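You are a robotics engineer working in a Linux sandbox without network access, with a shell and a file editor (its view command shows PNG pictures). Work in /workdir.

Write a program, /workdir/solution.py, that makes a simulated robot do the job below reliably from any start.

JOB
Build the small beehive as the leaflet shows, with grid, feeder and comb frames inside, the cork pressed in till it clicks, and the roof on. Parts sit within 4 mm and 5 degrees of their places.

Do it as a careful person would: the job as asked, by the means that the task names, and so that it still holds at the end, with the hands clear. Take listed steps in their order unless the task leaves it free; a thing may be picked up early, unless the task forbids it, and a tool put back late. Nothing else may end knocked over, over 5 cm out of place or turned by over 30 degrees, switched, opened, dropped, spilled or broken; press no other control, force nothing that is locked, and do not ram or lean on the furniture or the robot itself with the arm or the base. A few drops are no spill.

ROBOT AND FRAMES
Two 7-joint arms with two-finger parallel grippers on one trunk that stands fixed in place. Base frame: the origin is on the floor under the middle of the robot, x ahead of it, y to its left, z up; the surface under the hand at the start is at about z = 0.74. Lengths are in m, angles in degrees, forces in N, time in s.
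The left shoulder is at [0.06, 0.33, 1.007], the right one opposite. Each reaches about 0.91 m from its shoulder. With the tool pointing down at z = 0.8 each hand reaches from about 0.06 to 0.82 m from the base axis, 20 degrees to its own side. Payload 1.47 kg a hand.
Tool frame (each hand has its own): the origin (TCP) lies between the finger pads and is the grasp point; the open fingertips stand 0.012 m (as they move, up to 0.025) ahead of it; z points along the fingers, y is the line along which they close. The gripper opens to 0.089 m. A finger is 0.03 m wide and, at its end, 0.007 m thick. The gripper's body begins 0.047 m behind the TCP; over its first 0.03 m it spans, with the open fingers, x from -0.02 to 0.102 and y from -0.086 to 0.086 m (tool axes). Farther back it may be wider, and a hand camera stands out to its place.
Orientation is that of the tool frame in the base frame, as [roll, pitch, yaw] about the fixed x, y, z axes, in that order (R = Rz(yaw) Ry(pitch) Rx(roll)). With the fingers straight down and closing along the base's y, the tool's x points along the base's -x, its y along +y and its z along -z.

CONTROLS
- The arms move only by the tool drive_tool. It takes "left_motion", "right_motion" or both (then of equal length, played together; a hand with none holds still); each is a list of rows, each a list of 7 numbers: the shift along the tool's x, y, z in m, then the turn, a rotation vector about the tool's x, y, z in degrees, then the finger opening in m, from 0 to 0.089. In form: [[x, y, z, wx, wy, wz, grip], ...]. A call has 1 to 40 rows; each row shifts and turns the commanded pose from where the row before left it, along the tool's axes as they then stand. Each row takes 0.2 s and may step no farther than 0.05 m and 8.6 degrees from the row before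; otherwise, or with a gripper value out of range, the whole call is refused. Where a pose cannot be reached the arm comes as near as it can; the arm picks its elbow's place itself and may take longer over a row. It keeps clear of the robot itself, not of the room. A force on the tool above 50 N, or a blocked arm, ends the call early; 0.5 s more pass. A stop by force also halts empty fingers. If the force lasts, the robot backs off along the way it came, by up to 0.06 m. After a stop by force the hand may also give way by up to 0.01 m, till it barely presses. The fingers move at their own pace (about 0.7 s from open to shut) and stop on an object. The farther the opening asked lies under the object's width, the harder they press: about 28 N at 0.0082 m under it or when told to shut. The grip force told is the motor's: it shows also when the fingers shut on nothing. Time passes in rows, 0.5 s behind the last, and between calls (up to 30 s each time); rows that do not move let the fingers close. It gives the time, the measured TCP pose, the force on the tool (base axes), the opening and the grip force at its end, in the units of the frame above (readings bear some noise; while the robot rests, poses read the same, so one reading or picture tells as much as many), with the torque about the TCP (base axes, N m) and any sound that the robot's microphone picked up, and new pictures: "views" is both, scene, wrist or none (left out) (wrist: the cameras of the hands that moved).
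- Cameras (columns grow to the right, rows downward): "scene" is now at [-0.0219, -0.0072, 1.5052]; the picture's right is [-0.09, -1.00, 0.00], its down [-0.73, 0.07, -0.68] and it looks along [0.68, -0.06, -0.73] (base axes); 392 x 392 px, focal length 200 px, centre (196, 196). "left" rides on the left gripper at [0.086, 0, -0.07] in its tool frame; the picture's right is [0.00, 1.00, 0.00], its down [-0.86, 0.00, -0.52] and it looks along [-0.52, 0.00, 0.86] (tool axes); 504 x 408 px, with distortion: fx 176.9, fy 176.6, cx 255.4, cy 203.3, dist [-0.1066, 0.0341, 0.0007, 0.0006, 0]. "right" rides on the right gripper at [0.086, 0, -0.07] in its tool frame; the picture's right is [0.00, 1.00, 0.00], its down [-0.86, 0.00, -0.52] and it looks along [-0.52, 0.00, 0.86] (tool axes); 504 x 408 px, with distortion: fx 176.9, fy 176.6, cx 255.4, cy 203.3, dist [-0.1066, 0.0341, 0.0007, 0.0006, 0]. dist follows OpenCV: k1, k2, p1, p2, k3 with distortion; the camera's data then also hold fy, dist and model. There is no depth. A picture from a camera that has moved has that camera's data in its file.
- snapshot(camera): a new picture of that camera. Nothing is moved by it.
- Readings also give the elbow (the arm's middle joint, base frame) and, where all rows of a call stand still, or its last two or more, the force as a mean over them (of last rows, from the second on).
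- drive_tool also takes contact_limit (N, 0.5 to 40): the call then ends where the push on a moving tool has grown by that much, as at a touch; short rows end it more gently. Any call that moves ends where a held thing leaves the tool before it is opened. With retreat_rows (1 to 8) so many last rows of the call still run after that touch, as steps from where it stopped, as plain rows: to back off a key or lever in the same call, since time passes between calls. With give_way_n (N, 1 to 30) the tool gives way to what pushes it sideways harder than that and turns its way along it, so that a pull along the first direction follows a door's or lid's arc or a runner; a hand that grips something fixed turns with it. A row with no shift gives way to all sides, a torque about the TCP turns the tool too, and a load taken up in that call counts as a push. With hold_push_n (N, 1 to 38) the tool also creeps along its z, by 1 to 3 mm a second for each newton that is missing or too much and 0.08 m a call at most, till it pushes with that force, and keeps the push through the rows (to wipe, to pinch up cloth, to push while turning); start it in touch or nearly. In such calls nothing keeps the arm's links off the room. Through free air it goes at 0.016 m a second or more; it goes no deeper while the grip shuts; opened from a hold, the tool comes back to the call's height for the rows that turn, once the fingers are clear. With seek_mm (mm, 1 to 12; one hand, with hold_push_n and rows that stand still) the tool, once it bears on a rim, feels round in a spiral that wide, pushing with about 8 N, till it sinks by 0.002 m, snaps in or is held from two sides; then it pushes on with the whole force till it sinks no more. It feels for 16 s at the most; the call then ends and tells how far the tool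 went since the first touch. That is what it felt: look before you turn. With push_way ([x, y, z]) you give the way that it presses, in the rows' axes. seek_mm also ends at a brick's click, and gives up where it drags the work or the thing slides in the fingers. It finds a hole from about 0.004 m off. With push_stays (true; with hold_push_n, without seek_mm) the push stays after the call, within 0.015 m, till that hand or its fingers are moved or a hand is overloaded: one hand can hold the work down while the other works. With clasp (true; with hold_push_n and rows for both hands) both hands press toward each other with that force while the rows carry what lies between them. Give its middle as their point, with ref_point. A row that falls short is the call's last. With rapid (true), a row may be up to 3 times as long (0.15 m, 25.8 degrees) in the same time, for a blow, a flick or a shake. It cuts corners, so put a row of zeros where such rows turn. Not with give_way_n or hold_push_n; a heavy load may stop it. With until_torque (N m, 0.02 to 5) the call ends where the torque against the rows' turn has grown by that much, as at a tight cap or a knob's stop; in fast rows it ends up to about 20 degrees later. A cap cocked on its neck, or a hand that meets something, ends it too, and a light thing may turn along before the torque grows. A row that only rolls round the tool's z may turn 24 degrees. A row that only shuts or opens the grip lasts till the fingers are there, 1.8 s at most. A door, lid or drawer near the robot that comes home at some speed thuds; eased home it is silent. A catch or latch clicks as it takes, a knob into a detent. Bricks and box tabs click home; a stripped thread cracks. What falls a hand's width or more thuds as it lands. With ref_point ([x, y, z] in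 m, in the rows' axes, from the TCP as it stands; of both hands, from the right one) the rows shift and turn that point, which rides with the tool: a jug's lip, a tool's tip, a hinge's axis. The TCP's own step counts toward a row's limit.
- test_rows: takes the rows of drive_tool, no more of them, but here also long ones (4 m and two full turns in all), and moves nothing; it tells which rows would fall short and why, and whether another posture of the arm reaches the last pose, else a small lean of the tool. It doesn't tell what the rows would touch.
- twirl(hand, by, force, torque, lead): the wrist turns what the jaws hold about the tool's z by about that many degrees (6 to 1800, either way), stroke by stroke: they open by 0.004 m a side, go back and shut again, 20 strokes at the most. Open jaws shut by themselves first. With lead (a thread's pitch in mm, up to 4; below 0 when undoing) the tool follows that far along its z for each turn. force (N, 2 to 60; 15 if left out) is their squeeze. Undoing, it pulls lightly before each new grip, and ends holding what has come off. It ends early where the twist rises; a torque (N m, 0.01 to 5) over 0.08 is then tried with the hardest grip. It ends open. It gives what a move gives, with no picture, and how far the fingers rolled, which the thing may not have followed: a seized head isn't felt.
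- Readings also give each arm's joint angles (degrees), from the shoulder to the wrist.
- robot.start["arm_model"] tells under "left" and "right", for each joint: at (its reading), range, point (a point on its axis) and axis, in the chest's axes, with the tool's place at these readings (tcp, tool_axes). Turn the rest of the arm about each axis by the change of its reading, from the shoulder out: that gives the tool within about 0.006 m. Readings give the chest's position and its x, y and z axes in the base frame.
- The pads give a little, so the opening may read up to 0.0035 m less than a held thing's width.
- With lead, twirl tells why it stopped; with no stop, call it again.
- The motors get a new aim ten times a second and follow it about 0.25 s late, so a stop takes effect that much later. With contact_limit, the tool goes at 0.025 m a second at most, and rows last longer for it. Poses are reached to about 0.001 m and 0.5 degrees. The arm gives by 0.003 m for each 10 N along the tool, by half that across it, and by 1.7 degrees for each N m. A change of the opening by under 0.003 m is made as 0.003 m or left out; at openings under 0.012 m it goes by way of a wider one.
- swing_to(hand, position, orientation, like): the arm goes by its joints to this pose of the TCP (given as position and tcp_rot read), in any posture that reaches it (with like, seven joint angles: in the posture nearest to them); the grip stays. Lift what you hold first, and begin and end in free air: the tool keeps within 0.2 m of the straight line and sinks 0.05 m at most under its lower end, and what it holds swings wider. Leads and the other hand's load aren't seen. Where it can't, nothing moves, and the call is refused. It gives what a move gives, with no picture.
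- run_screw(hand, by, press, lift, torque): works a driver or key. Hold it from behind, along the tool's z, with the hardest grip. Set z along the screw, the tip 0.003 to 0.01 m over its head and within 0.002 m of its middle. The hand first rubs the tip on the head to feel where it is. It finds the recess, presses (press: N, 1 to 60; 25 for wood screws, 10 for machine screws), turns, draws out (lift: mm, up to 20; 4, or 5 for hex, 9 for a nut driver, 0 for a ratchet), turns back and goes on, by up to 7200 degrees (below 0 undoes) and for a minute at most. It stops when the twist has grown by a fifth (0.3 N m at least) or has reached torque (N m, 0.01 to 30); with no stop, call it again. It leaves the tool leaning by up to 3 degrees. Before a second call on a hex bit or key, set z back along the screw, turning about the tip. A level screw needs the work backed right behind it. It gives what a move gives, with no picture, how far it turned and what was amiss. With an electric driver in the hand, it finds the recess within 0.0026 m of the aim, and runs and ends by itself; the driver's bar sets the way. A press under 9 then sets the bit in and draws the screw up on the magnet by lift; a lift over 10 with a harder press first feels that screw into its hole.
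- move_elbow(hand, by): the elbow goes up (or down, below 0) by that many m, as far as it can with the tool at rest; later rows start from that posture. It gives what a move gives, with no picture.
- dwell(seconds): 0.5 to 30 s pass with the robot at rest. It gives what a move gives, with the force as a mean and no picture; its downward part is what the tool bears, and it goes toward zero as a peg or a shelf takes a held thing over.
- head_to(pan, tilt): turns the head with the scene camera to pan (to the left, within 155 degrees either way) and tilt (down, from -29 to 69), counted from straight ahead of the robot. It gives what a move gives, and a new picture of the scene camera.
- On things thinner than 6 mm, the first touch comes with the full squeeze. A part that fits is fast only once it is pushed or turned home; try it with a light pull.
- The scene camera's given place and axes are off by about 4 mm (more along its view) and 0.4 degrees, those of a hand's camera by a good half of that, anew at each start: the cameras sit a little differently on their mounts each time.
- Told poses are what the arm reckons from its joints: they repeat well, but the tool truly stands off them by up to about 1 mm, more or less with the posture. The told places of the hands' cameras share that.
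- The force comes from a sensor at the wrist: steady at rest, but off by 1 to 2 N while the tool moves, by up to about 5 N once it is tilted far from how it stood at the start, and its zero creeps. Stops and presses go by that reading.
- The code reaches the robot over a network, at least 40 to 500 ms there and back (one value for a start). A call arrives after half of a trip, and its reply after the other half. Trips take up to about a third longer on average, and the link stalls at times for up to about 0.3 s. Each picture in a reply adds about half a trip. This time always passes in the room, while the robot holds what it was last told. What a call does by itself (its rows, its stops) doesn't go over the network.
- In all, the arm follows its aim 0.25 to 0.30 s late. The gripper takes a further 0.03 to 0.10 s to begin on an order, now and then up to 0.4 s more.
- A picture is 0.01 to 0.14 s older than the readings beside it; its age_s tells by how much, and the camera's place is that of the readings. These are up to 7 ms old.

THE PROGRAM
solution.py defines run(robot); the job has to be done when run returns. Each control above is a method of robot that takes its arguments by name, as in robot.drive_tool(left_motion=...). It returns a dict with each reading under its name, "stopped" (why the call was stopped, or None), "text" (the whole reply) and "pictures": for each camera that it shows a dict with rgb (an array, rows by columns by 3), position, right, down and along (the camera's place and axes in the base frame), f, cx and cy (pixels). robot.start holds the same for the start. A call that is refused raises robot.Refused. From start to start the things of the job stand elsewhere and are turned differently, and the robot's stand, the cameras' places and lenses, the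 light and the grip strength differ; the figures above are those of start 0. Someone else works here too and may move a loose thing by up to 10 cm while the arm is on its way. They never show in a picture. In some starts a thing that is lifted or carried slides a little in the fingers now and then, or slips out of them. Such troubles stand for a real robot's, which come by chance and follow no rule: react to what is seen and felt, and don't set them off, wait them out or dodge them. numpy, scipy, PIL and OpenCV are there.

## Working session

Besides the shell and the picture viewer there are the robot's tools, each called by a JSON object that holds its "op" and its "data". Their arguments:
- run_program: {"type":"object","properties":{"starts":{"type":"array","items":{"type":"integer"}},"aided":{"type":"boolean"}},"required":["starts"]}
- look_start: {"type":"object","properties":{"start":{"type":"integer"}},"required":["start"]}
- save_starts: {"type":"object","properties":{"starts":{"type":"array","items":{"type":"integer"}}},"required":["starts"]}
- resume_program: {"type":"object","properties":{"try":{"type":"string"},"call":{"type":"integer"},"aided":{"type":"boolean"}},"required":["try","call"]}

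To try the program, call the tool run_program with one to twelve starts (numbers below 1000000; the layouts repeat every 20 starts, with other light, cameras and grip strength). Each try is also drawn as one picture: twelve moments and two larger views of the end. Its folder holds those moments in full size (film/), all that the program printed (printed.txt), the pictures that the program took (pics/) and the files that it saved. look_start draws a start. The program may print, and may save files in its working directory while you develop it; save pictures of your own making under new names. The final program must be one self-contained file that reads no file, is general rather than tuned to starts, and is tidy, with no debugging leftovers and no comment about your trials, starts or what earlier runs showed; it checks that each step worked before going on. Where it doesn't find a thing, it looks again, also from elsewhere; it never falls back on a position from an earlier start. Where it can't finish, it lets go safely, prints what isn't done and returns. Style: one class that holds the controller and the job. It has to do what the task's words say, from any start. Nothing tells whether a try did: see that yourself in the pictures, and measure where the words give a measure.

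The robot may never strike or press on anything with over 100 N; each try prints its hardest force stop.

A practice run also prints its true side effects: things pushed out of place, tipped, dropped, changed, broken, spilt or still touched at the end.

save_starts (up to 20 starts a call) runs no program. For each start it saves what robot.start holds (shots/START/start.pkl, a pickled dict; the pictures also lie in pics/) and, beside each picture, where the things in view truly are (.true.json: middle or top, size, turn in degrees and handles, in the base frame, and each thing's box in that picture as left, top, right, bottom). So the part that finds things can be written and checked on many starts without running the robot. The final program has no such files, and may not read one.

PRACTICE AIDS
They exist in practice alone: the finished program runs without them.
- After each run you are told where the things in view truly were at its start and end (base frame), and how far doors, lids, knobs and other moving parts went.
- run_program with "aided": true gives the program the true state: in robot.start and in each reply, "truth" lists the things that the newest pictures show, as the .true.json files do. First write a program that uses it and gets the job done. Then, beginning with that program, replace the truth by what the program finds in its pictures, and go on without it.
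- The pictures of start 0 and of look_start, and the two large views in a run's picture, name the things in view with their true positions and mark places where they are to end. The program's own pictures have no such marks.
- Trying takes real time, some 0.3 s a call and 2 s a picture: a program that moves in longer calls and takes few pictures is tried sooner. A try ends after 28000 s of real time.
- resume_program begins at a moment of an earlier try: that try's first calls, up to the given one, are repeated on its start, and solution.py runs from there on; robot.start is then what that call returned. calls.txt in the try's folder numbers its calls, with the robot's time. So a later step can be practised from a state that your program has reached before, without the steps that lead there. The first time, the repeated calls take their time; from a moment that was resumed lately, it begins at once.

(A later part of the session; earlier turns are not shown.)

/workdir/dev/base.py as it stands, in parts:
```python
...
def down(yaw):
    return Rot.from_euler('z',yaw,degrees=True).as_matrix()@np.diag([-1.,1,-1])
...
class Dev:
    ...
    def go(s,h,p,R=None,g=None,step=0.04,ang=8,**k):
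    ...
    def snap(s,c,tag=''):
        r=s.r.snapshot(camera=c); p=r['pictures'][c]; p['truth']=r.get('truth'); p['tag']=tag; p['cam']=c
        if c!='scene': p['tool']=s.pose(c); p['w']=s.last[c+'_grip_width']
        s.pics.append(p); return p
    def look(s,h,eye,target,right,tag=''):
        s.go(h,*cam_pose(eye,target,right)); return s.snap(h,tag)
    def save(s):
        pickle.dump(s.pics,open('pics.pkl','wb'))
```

```bash
cd /workdir && cat > dev/e1.py <<'E'
def run(robot):
    d=Dev(robot)
    d.go('left',[0.3,0.45,1.1])
    d.go('right',[0.45,-0.06,1.1],g=0.089)
    n=np.array([-0.81,0,0.59]); up=np.array([0.59,0,0.81]); c=np.array([0.778,-0.041,0.873])
    d.look('right',c+0.26*n+0.05*up,c+0.05*up,[0,1,0])
    for u in (0.11,0.03,-0.02):
        for y in (0.15,0.05,-0.05,-0.15):
            t=c+u*up+[0,y,0]
            d.look('right',t+(0.14 if u>0 else 0.14)*n,t-(0.03*up if u<0 else 0),[0,1,0])
    d.snap('scene')
    d.save()
E
cat dev/base.py dev/e1.py > solution.py
```

```text
(no output)
```

{"op": "run_program", "data": {"starts": [6], "aided": true}}

```text
start 6: the program ran to its end; ended at 27 s after 29 calls; force stops 0; side effects: none; picture: runs/003_start6/film.png
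truly, at the start (base frame, m): hive floor middle [0.539, -0.063, 0.807], turned -88.0 degrees; yellow hive wall middle [0.523, 0.192, 0.8], turned -91.0 degrees; blue hive wall middle [0.586, 0.191, 0.8], turned -91.0 degrees; white hive wall middle [0.455, 0.306, 0.8], turned -91.0 degrees; white hive wall middle [0.454, 0.158, 0.8], turned -91.0 degrees; red queen grid middle [0.389, 0.307, 0.799], turned -91.0 degrees; comb frame middle [0.388, 0.159, 0.796], turned -91.0 degrees; comb frame middle [0.323, 0.308, 0.796], turned -91.0 degrees; comb frame middle [0.322, 0.16, 0.796], turned -91.0 degrees; green entrance gate middle [0.608, 0.437, 0.745], turned -167.0 degrees; bee feeder middle [0.333, -0.021, 0.782], turned 15.0 degrees; inner cover middle [0.414, -0.36, 0.753], turned -71.0 degrees; hive roof middle [0.687, -0.375, 0.775], turned 178.0 degrees; cork middle [0.385, -0.178, 0.752], turned -20.0 degrees; panel board middle [0.454, 0.232, 0.771], turned -91.0 degrees; leaflet middle [0.778, -0.041, 0.873], turned -90.0 degrees
truly, at the end (base frame, m): hive floor middle [0.539, -0.063, 0.807], turned -88.0 degrees; yellow hive wall middle [0.523, 0.192, 0.8], turned -91.0 degrees; blue hive wall middle [0.586, 0.191, 0.8], turned -91.0 degrees; white hive wall middle [0.455, 0.306, 0.8], turned -91.0 degrees; white hive wall middle [0.454, 0.158, 0.8], turned -91.0 degrees; red queen grid middle [0.389, 0.307, 0.799], turned -91.0 degrees; comb frame middle [0.388, 0.159, 0.796], turned -91.0 degrees; comb frame middle [0.323, 0.308, 0.796], turned -91.0 degrees; comb frame middle [0.322, 0.16, 0.796], turned -91.0 degrees; green entrance gate middle [0.608, 0.437, 0.745], turned -167.0 degrees; bee feeder middle [0.333, -0.021, 0.782], turned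 15.0 degrees; inner cover middle [0.414, -0.36, 0.753], turned -71.0 degrees; hive roof middle [0.687, -0.375, 0.775], turned 178.0 degrees; cork middle [0.385, -0.178, 0.752], turned -20.0 degrees; leaflet middle [0.812, -0.046, 0.873], turned -88.0 degrees; panel board middle [0.454, 0.232, 0.771], turned -91.0 degrees
s the arm can: row 5 (row 5: the arm is stretched; short by 0.017 m and 1.0 degrees)
right joints allow a turn about the tool's z of: [330.0, -20.0]
chest position: [-0.0001, 0.0001, 1.007]
chest axes: [[1.0, 0.0001, 0.0001], [-0.0001, 1.0, 0.0], [-0.0001, 0.0, 1.0]]
head pan, tilt: [-3.0, 54.6]
right t 23.7 at [ 0.764  -0.0167  0.91  ] err [ 13.7 -25.7  23.4] [-0.  -4.9  0. ] F [-0.2, -0.2, 0.4] w 0.0888 None [20.8, 71.1, 30.1, 20.9, -36.6, 77.2, -148.0]
time_s: 23.7
left_position: [0.3001, 0.4496, 1.0993]
left_tcp_rot: [180.0, 0.0, 180.0]
left_force: [0.1, -0.2, 0.1]
left_moment: [0.05, 0.01, -0.01]
left_grip_width: 0.0888
left_grasp_force: 0.2
left_joint angles: [47.3, -61.8, -36.0, 126.3, -32.8, 107.2, -162.3]
left_elbow: [-0.0791, 0.5259, 1.183]
right_position: [0.764, -0.0167, 0.91]
right_tcp_rot: [-180.0, 15.6, -180.0]
right_force: [-0.2, -0.2, 0.4]
right_moment: [0.04, -0.01, 0.02]
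right_grip_width: 0.0888
right_grasp_force: 0.1
right_joint angles: [20.8, 71.1, 30.1, 20.9, -36.6, 77.2, -148.0]
right_elbow: [0.324, -0.2019, 1.0589]
right hand out of reach, approached as far as the arm can: row 1 (row 1: the arm is stretched; short by 0.016 m and 2.0 degrees)
right joints allow a turn about the tool's z of: [330.0, -20.0]
chest position: [0.0, 0.0001, 1.007]
chest axes: [[1.0, 0.0, 0.0], [0.0, 1.0, 0.0], [0.0, 0.0, 1.0]]
head pan, tilt: [-3.0, 54.6]
right t 25.7 at [ 0.7495 -0.0894  0.8868] err [-0.8  1.6  0.2] [ 0.2 -0.1  0.1] F [0.0, 0.0, 0.1] w 0.0888 None [3.4, 56.1, 34.3, 55.0, -34.8, 66.7, -146.4]
right t 27.0 at [ 0.7488 -0.1865  0.8865] err [-1.5  4.5 -0.1] [ 0.4 -0.1  0.4] F [-0.4, 0.0, -0.5] w 0.0888 None [-9.8, 48.8, 35.8, 69.5, -32.8, 60.3, -152.4]
time_s: 27.0
left_position: [0.3, 0.4497, 1.0993]
left_tcp_rot: [180.0, 0.0, 180.0]
left_force: [0.1, -0.1, 0.0]
left_moment: [0.03, 0.04, -0.01]
left_grip_width: 0.0888
left_grasp_force: 0.0
left_joint angles: [47.3, -61.8, -36.0, 126.3, -32.8, 107.2, -162.3]
left_elbow: [-0.0791, 0.5259, 1.183]
right_position: [0.7488, -0.1865, 0.8865]
right_tcp_rot: [179.6, 10.8, -179.7]
right_force: [-0.4, 0.0, -0.5]
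right_moment: [0.04, -0.06, 0.0]
right_grip_width: 0.0888
right_grasp_force: 0.0
right_joint angles: [-9.8, 48.8, 35.8, 69.5, -32.8, 60.3, -152.4]
right_elbow: [0.3101, -0.3421, 1.168]
right joints allow a turn about the tool's z of: [360.0, -30.0]
chest position: [-0.0001, 0.0002, 1.007]
chest axes: [[1.0, -0.0001, 0.0], [0.0001, 1.0, -0.0001], [0.0, 0.0001, 1.0]]
head pan, tilt: [-3.0, 54.6]
```

```bash
cd /workdir && ls runs/003_start6 runs/003_start6/pics | head -60; grep "^right t\|^left t" runs/003_start6/printed.txt | cut -c1-150; cat runs/003_start6/calls.txt | cut -c1-150 | head -8
```

```text
runs/003_start6:
calls.txt
film
film.png
pics
pics.pkl
printed.txt
solution.py

runs/003_start6/pics:
000_left.json
000_left.png
000_right.json
000_right.png
000_scene.json
000_scene.png
005_right.json
005_right.png
007_right.json
007_right.png
009_right.json
009_right.png
011_right.json
011_right.png
014_right.json
014_right.png
016_right.json
016_right.png
018_right.json
018_right.png
021_right.json
021_right.png
023_right.json
023_right.png
025_right.json
025_right.png
028_right.json
028_right.png
030_right.json
030_right.png
032_right.json
032_right.png
033_scene.json
033_scene.png
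left t 2.1 at [0.2999 0.4498 1.0991] err [-0.1 -0.2 -0.9] [-0.1  0.   0. ] F [0.2, 0.0, 0.1] w 0.0888 None [47.3, -61.8, -36.0, 126.3, -32.8, 107.2, -
right t 3.3 at [ 0.45   -0.0597  1.0996] err [ 0.   0.3 -0.4] [-0.1 -0.  -0. ] F [-0.1, 0.2, -0.4] w 0.0888 None [43.6, -0.4, -8.8, 95.6, -0.1, 84.8, 
right t 6.1 at [ 0.7029 -0.0413  1.0369] err [-0.4 -0.3  1.1] [ 0.2 -0.1 -0. ] F [-0.3, -0.2, 0.1] w 0.0888 None [36.2, 31.5, -13.5, 70.8, -3.1, 57.7,
right t 7.5 at [0.746  0.0081 1.0282] err [ -89.9 -100.9   14.6] [ 0.2  0.  -0. ] F [-0.1, 0.0, 0.1] w 0.0888 None [32.5, 56.8, -11.3, 28.7, -0.9, 74.
right t 9.2 at [0.7472 0.0084 1.0275] err [-88.7  -0.6  13.9] [ 0.2 -0.1 -0. ] F [-0.1, -0.2, 0.1] w 0.0888 None [32.3, 58.3, -11.7, 26.2, -0.4, 75.5,
right t 10.1 at [ 0.7598 -0.0093  1.0237] err [-76.1  81.7  10.1] [ 0.3 -0.3  0.1] F [-0.2, -0.7, 0.4] w 0.0888 None [30.5, 58.6, -11.8, 26.5, 0.4, 74
right t 12.7 at [ 0.822  -0.1641  1.0151] err [-13.9  26.9   1.5] [ 0.2 -0.3  0.1] F [-0.4, 0.1, 0.3] w 0.0888 None [15.7, 59.7, -8.1, 26.0, 2.2, 71.8
right t 13.8 at [ 0.8156 -0.1308  1.0109] err [  26.9 -239.8   62.1] [ 0.  -0.7  0.1] F [-1.9, -2.6, 4.9] w 0.0892 None [18.3, 62.7, -8.8, 21.4, 1.7, 
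right t 15.9 at [ 0.8005 -0.0628  0.9748] err [ 11.8 -71.8  26. ] [ 0.1 -0.2  0. ] F [-0.2, 0.0, 0.0] w 0.0888 None [23.7, 67.4, -9.4, 18.4, 0.5, 72.9
right t 18.6 at [ 0.7897 -0.0908  0.9476] err [ 1.   0.2 -1.2] [ 0.1 -0.2  0. ] F [-0.2, -0.3, 0.2] w 0.0888 None [3.2, 53.4, 34.6, 54.2, -41.1, 59.9,
right t 20.6 at [ 0.7895 -0.1893  0.9484] err [ 0.8  1.7 -0.4] [ 0.1 -0.2  0. ] F [-0.1, -0.1, 0.4] w 0.0888 None [-10.4, 46.0, 36.5, 68.4, -38.3, 53.
right t 22.7 at [ 0.7664 -0.0186  0.9125] err [  16.1 -127.6   25.9] [-0.1 -5.4 -0.1] F [-0.2, -0.2, 0.9] w 0.0888 None [20.0, 70.1, 30.4, 22.9, -37.0
right t 23.7 at [ 0.764  -0.0167  0.91  ] err [ 13.7 -25.7  23.4] [-0.  -4.9  0. ] F [-0.2, -0.2, 0.4] w 0.0888 None [20.8, 71.1, 30.1, 20.9, -36.6, 7
right t 25.7 at [ 0.7495 -0.0894  0.8868] err [-0.8  1.6  0.2] [ 0.2 -0.1  0.1] F [0.0, 0.0, 0.1] w 0.0888 None [3.4, 56.1, 34.3, 55.0, -34.8, 66.7, -
right t 27.0 at [ 0.7488 -0.1865  0.8865] err [-1.5  4.5 -0.1] [ 0.4 -0.1  0.4] F [-0.4, 0.0, -0.5] w 0.0888 None [-9.8, 48.8, 35.8, 69.5, -32.8, 60.3
1 2.1 s drive_tool
2 3.3 s drive_tool
3 6.1 s drive_tool
4 6.2 s snapshot
5 7.5 s drive_tool
6 7.6 s snapshot
7 9.2 s drive_tool
8 9.3 s snapshot
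```

View /workdir/runs/003_start6/film.png

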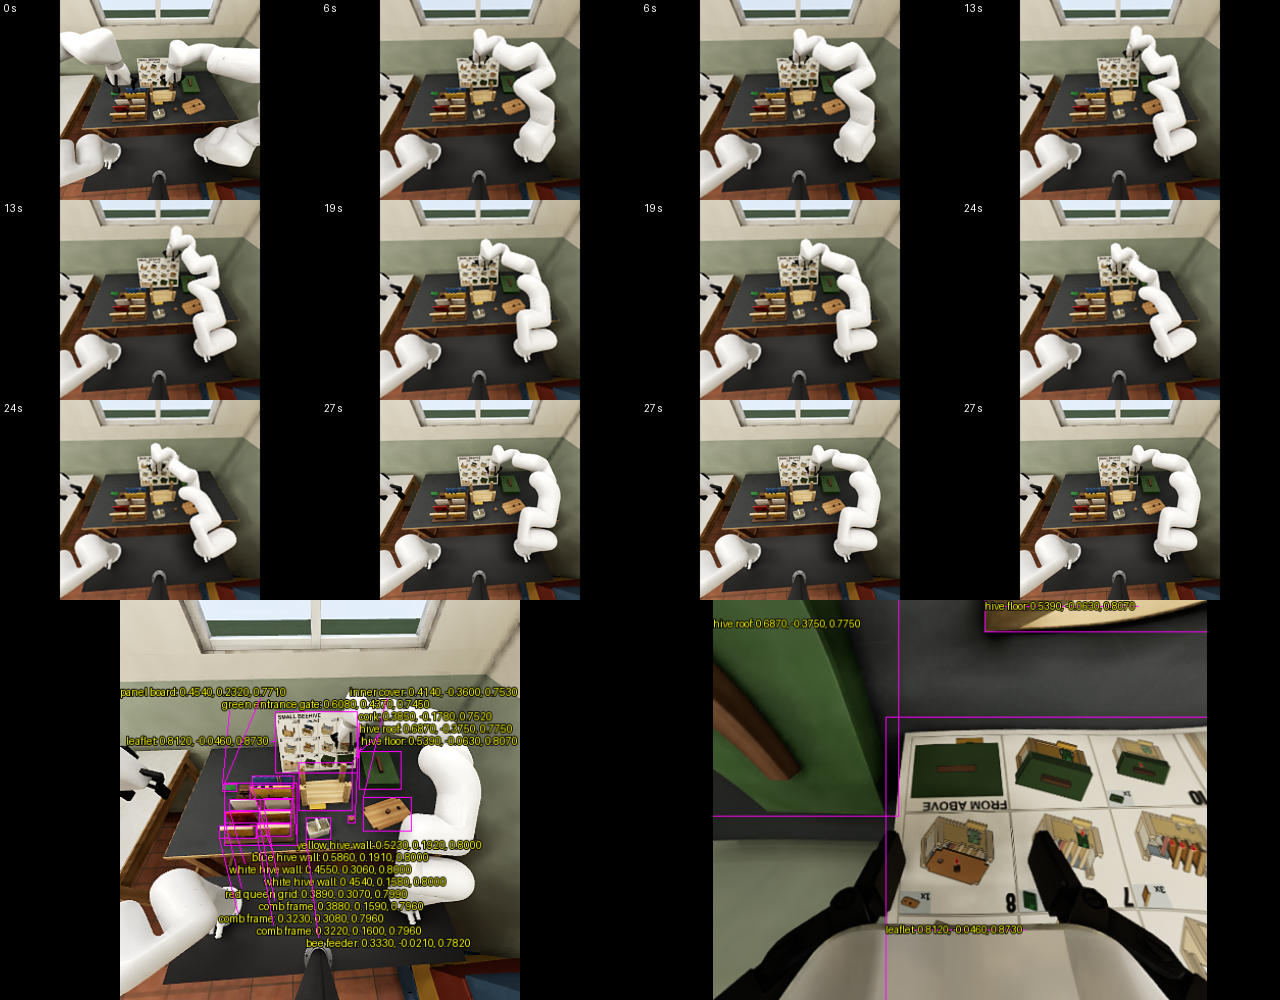

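```bash
cd /workdir && cat > dev/vis.py <<'E'
import numpy as np, cv2, pickle, json
def K(p): return np.array([[p['f'],0,p['cx']],[0,p.get('fy',p['f']),p['cy']],[0,0,1.]])
def axes(p): return np.array([p['right'],p['down'],p['along']],float)
def proj(p,X):
    c=(np.asarray(X,float)-np.array(p['position']))@axes(p).T
    x=c[...,0]/c[...,2]; y=c[...,1]/c[...,2]
    if 'dist' in p:
        k1,k2,p1,p2,k3=p['dist']; r=x*x+y*y; g=1+k1*r+k2*r*r+k3*r**3
        x,y=x*g+2*p1*x*y+p2*(r+2*x*x), y*g+p1*(r+2*y*y)+2*p2*x*y
    return np.stack([p['f']*x+p['cx'],p.get('fy',p['f'])*y+p['cy']],-1)
def ray(p,uv):
    n=cv2.undistortPointsIter(np.array(uv,float).reshape(-1,1,2),K(p),np.array(p.get('dist',np.zeros(5)),float),None,None,(3,50,1e-9)).reshape(-1,2)
    return np.c_[n,np.ones(len(n))]@axes(p)
def ortho(p,o,u,v,w,h,res):
    a=(np.arange(int(w/res))*res-w/2); b=(np.arange(int(h/res))*res-h/2)
    X=np.array(o)+a[None,:,None]*np.array(u)+b[:,None,None]*np.array(v)
    m=proj(p,X).astype(np.float32)
    return cv2.remap(p['rgb'],m[...,0],m[...,1],cv2.INTER_CUBIC)
def save(n,im): cv2.imwrite('/workdir/view/'+n+'.png',np.ascontiguousarray(im[...,::-1]) if im.ndim==3 else im)
def grid(ims,c):
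    ims=list(ims)
    while len(ims)%c: ims.append(np.zeros_like(ims[0]))
    return np.vstack([np.hstack(ims[i:i+c]) for i in range(0,len(ims),c)])
def load(run): return pickle.load(open(f'/workdir/runs/{run}/pics.pkl','rb'))
def up(im,f): return cv2.resize(np.ascontiguousarray(im),None,fx=f,fy=f,interpolation=cv2.INTER_CUBIC)
E
cd dev && python3 - <<'E'
from vis import *
P=load('003_start6')
save('l0',ortho(P[0],[0.778,-0.041,0.873],[0,-1,0],[-0.59,0,-0.81],0.46,0.36,0.0004))
save('l1',grid([p['rgb'][::-1,::-1] for p in P[1:13]],3))
E
```

```text
(no output)
```

View /workdir/view/l0.png

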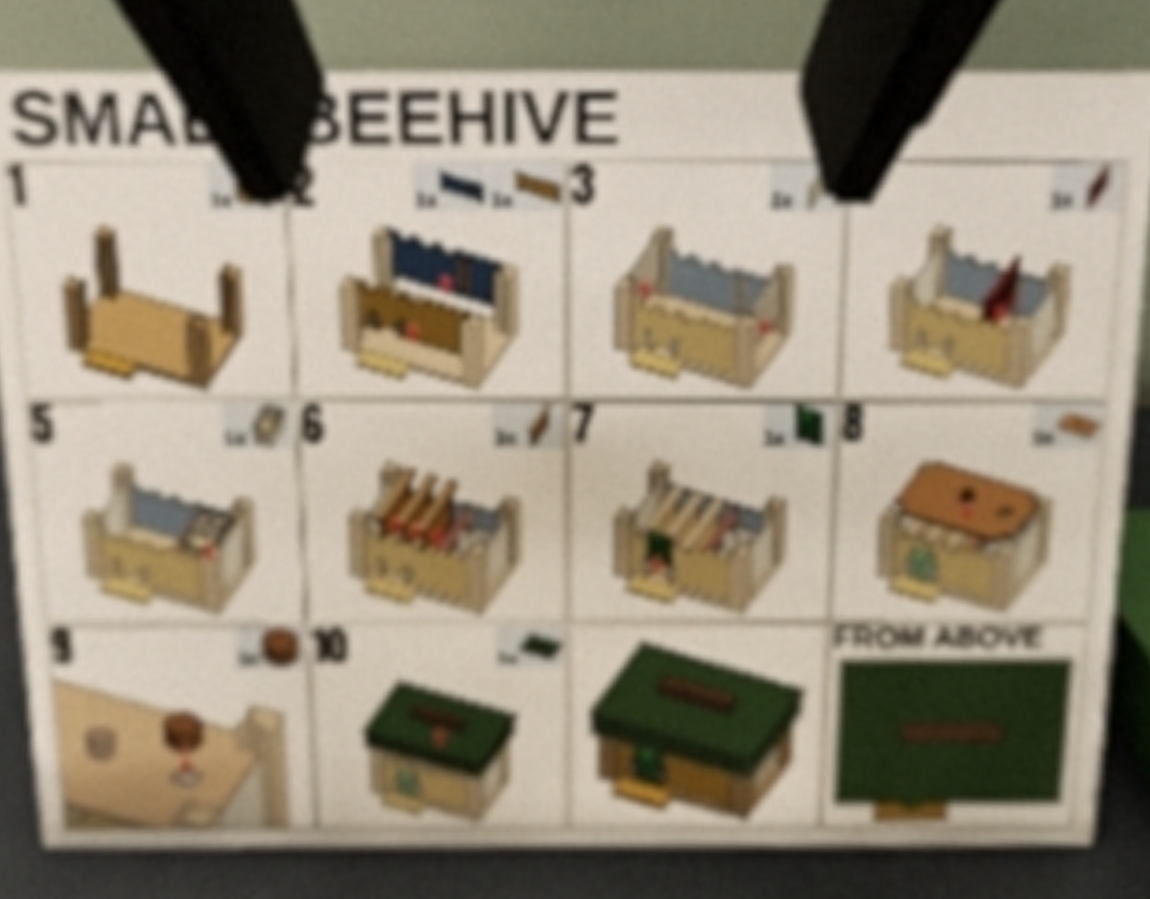

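View /workdir/view/l1.png

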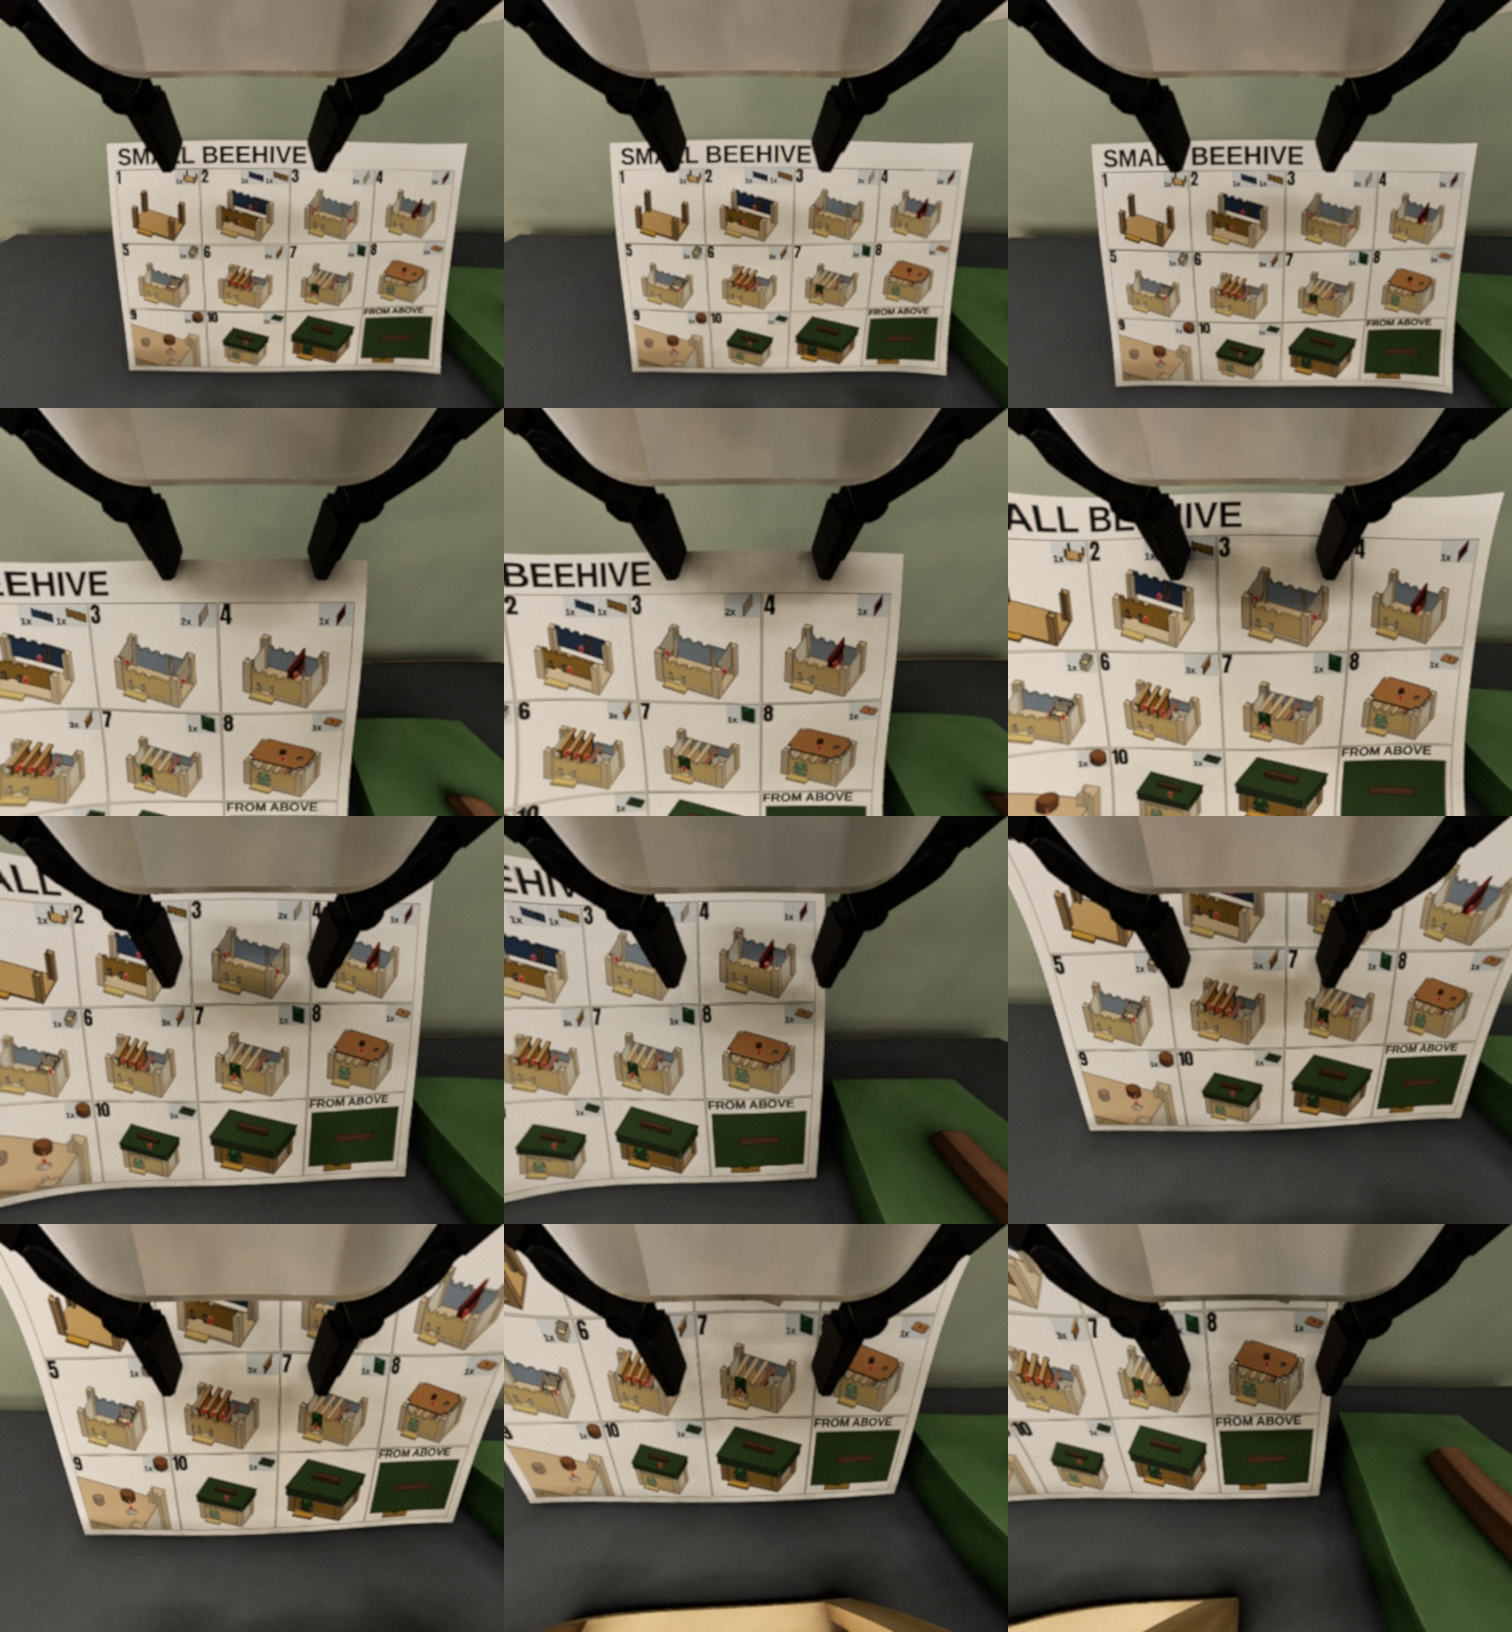

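```bash
cd /workdir/dev && python3 - <<'E'
from vis import *
P=load('003_start6')
r=lambda i:P[i]['rgb'][::-1,::-1]
a=up(r(6)[130:345,80:480],4)
b=up(r(10)[130:305,60:460],4)
save('l2',np.vstack([a,b]))
E
cd ..; python3 - <<'E'
import json
for s in range(20):
    done=False
    for c in ['scene','right','left']:
        for t in json.load(open(f'shots/{s}/pics/000_{c}.true.json'))['things']:
            if 'gate' in t['name'] and not done: print(s,c,t); done=True
            if set(t)-{'name','centre','size','yaw','tilt','foot_top_z','box'}: print(t)
E
```

```text
0 scene {'name': 'green entrance gate', 'centre': [0.732, 0.336, 0.754], 'size': [0.044, 0.024, 0.066], 'yaw': -83.0, 'tilt': 50, 'foot_top_z': [0.724, 0.785]}
1 scene {'name': 'green entrance gate', 'centre': [0.425, 0.415, 0.754], 'size': [0.044, 0.024, 0.066], 'yaw': -149.0, 'tilt': 90, 'foot_top_z': [0.729, 0.779], 'box': [95, 205, 112, 219]}
2 scene {'name': 'green entrance gate', 'centre': [0.47, 0.222, 0.745], 'size': [0.044, 0.024, 0.066], 'yaw': -4.0, 'tilt': 66, 'foot_top_z': [0.721, 0.769], 'box': [129, 238, 146, 250]}
3 scene {'name': 'green entrance gate', 'centre': [0.664, 0.2, 0.75], 'size': [0.044, 0.024, 0.066], 'yaw': 163.0, 'tilt': 83, 'foot_top_z': [0.734, 0.765], 'box': [98, 186, 114, 194]}
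5 scene {'name': 'green entrance gate', 'centre': [0.583, 0.328, 0.754], 'size': [0.044, 0.024, 0.066], 'yaw': -71.0, 'tilt': 90, 'foot_top_z': [0.729, 0.779], 'box': [84, 218, 94, 234]}
6 scene {'name': 'green entrance gate', 'centre': [0.608, 0.437, 0.745], 'size': [0.044, 0.024, 0.066], 'yaw': -167.0, 'tilt': 66, 'foot_top_z': [0.721, 0.769], 'box': [100, 180, 114, 187]}
7 scene {'name': 'green entrance gate', 'centre': [0.657, 0.194, 0.754], 'size': [0.044, 0.024, 0.066], 'yaw': -15.0, 'tilt': 50, 'foot_top_z': [0.724, 0.785], 'box': [106, 177, 119, 190]}
8 scene {'name': 'green entrance gate', 'centre': [0.653, 0.401, 0.745], 'size': [0.044, 0.024, 0.066], 'yaw': -66.0, 'tilt': 66, 'foot_top_z': [0.721, 0.769], 'box': [96, 189, 106, 199]}
9 scene {'name': 'green entrance gate', 'centre': [0.695, 0.349, 0.754], 'size': [0.044, 0.024, 0.066], 'yaw': 152.0, 'tilt': 90, 'foot_top_z': [0.729, 0.779]}
10 scene {'name': 'green entrance gate', 'centre': [0.323, 0.196, 0.754], 'size': [0.044, 0.024, 0.066], 'yaw': 105.0, 'tilt': 50, 'foot_top_z': [0.724, 0.785], 'box': [152, 243, 163, 258]}
11 scene {'name': 'green entrance gate', 'centre': [0.729, 0.061, 0.754], 'size': [0.044, 0.024, 0.066], 'yaw': -69.0, 'tilt': 90, 'foot_top_z': [0.729, 0.779]}
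12 scene {'name': 'green entrance gate', 'centre': [0.653, 0.436, 0.745], 'size': [0.044, 0.024, 0.066], 'yaw': 74.0, 'tilt': 66, 'foot_top_z': [0.721, 0.769]}
13 scene {'name': 'green entrance gate', 'centre': [0.676, 0.421, 0.75], 'size': [0.044, 0.024, 0.066], 'yaw': 104.0, 'tilt': 83, 'foot_top_z': [0.734, 0.765], 'box': [106, 188, 115, 199]}
14 scene {'name': 'green entrance gate', 'centre': [0.526, 0.4, 0.745], 'size': [0.044, 0.024, 0.066], 'yaw': 7.0, 'tilt': 66, 'foot_top_z': [0.721, 0.769], 'box': [93, 204, 108, 217]}
15 scene {'name': 'green entrance gate', 'centre': [0.519, 0.391, 0.745], 'size': [0.044, 0.024, 0.066], 'yaw': -147.0, 'tilt': 66, 'foot_top_z': [0.721, 0.769], 'box': [85, 204, 100, 215]}
16 scene {'name': 'green entrance gate', 'centre': [0.403, 0.434, 0.745], 'size': [0.044, 0.024, 0.066], 'yaw': 173.0, 'tilt': 66, 'foot_top_z': [0.721, 0.769], 'box': [85, 210, 103, 220]}
17 scene {'name': 'green entrance gate', 'centre': [0.626, 0.34, 0.755], 'size': [0.044, 0.024, 0.066], 'yaw': 30.0, 'tilt': 52, 'foot_top_z': [0.723, 0.787], 'box': [109, 172, 121, 187]}
18 scene {'name': 'green entrance gate', 'centre': [0.652, 0.337, 0.745], 'size': [0.044, 0.024, 0.066], 'yaw': -127.0, 'tilt': 66, 'foot_top_z': [0.721, 0.769], 'box': [103, 182, 116, 193]}
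```

View /workdir/view/l2.png

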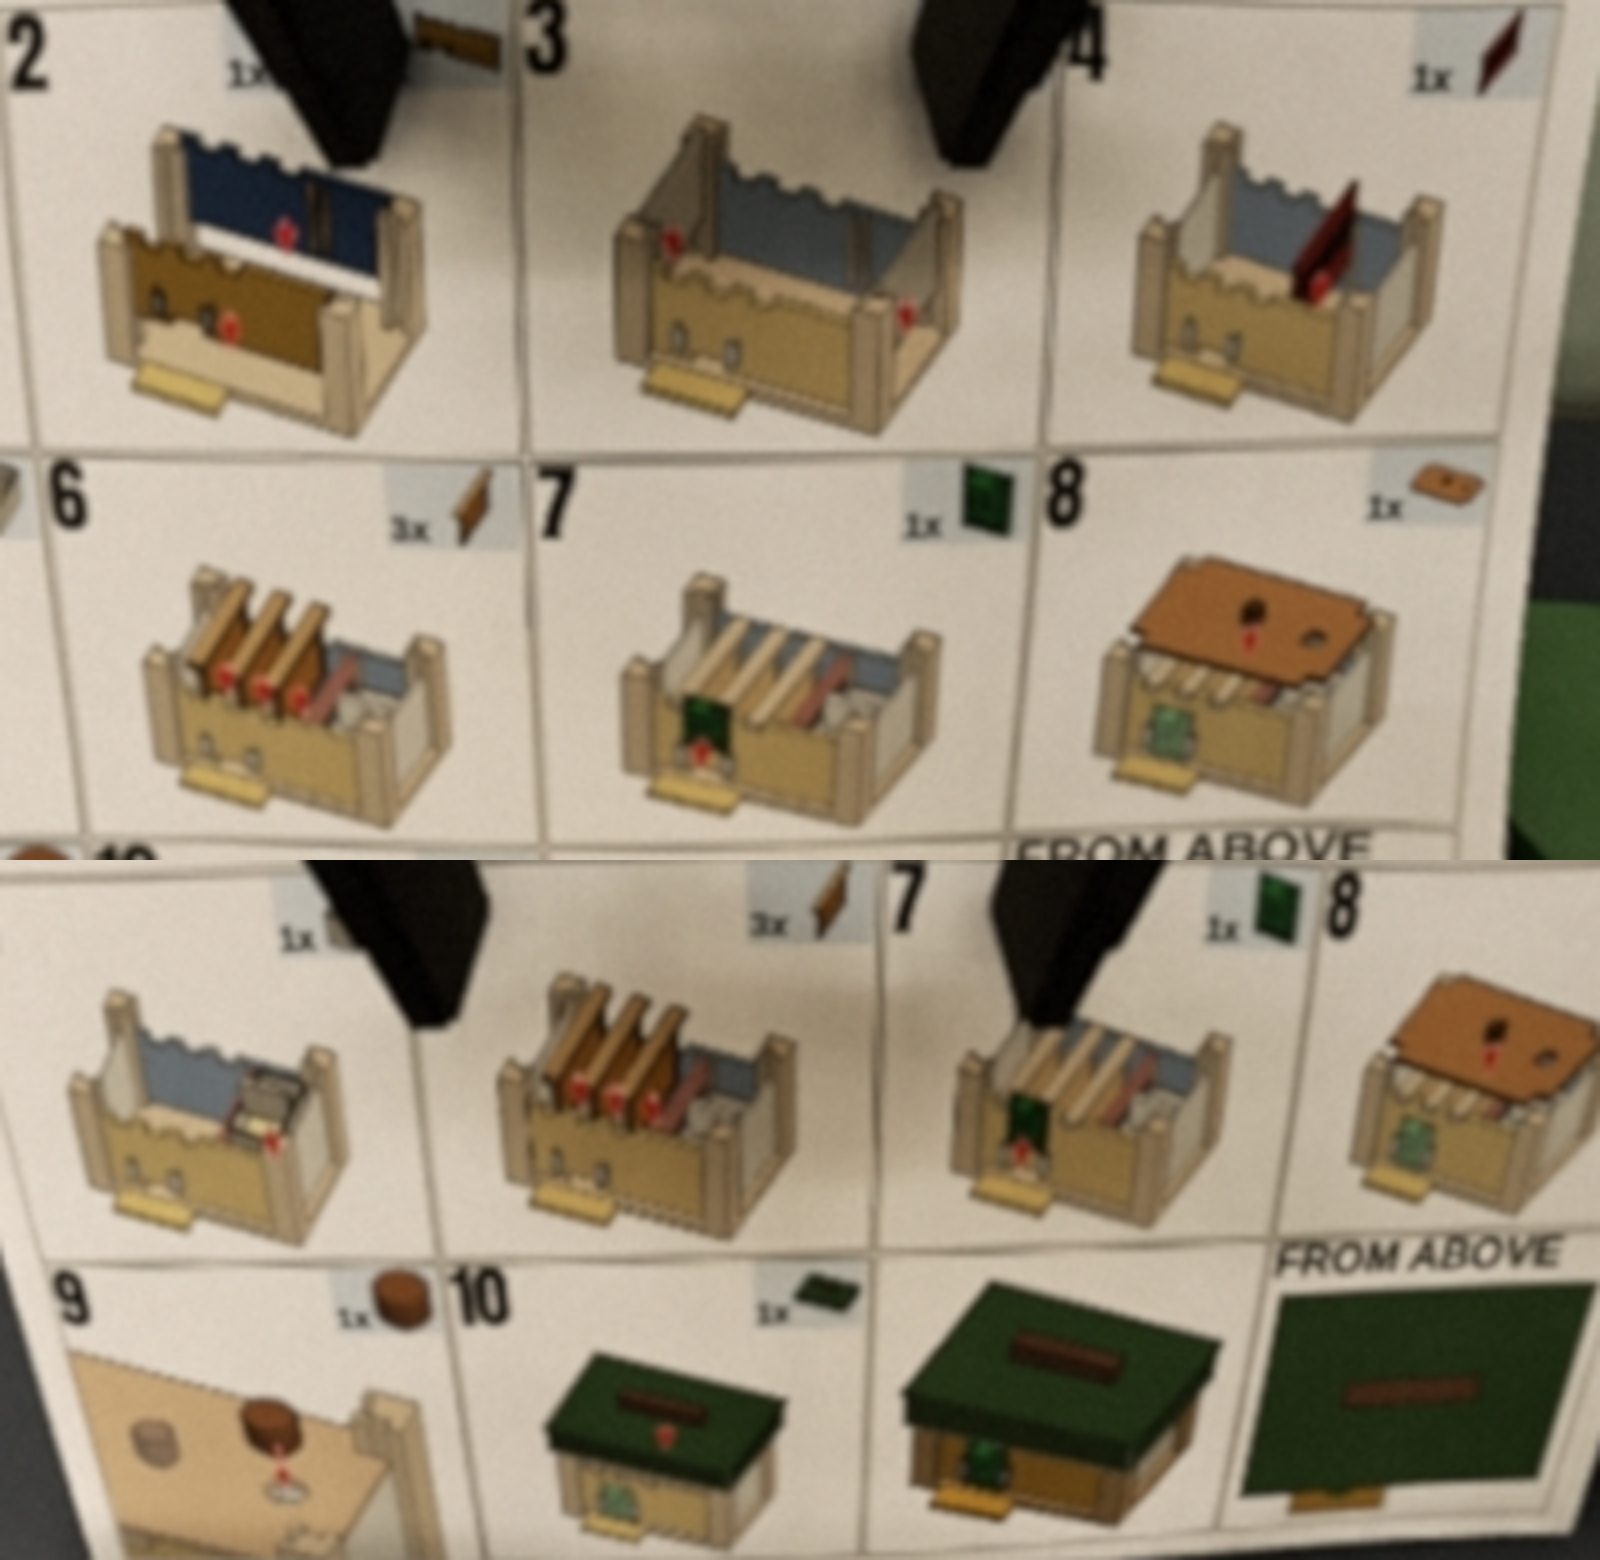

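```bash
cd /workdir && cat > dev/e2.py <<'E'
def run(robot):
    d=Dev(robot)
    T={t['name']:t for t in robot.start['truth']}
    g=np.array(T['green entrance gate']['centre'])
    d.go('left',[g[0],g[1],0.95],down(0),g=0.089)
    d.snap('left','gate')
    b=T['panel board']; y0=b['yaw']+90
    for yaw in (0,45,90,135,180,225,270,315):
        d.go('left',[g[0],g[1],0.865],down(yaw)); d.snap('left','gate')
    d.go('left',[g[0],g[1],0.95],down(180))
    d.save()
E
cat dev/base.py dev/e2.py > solution.py
```

```text
(no output)
```

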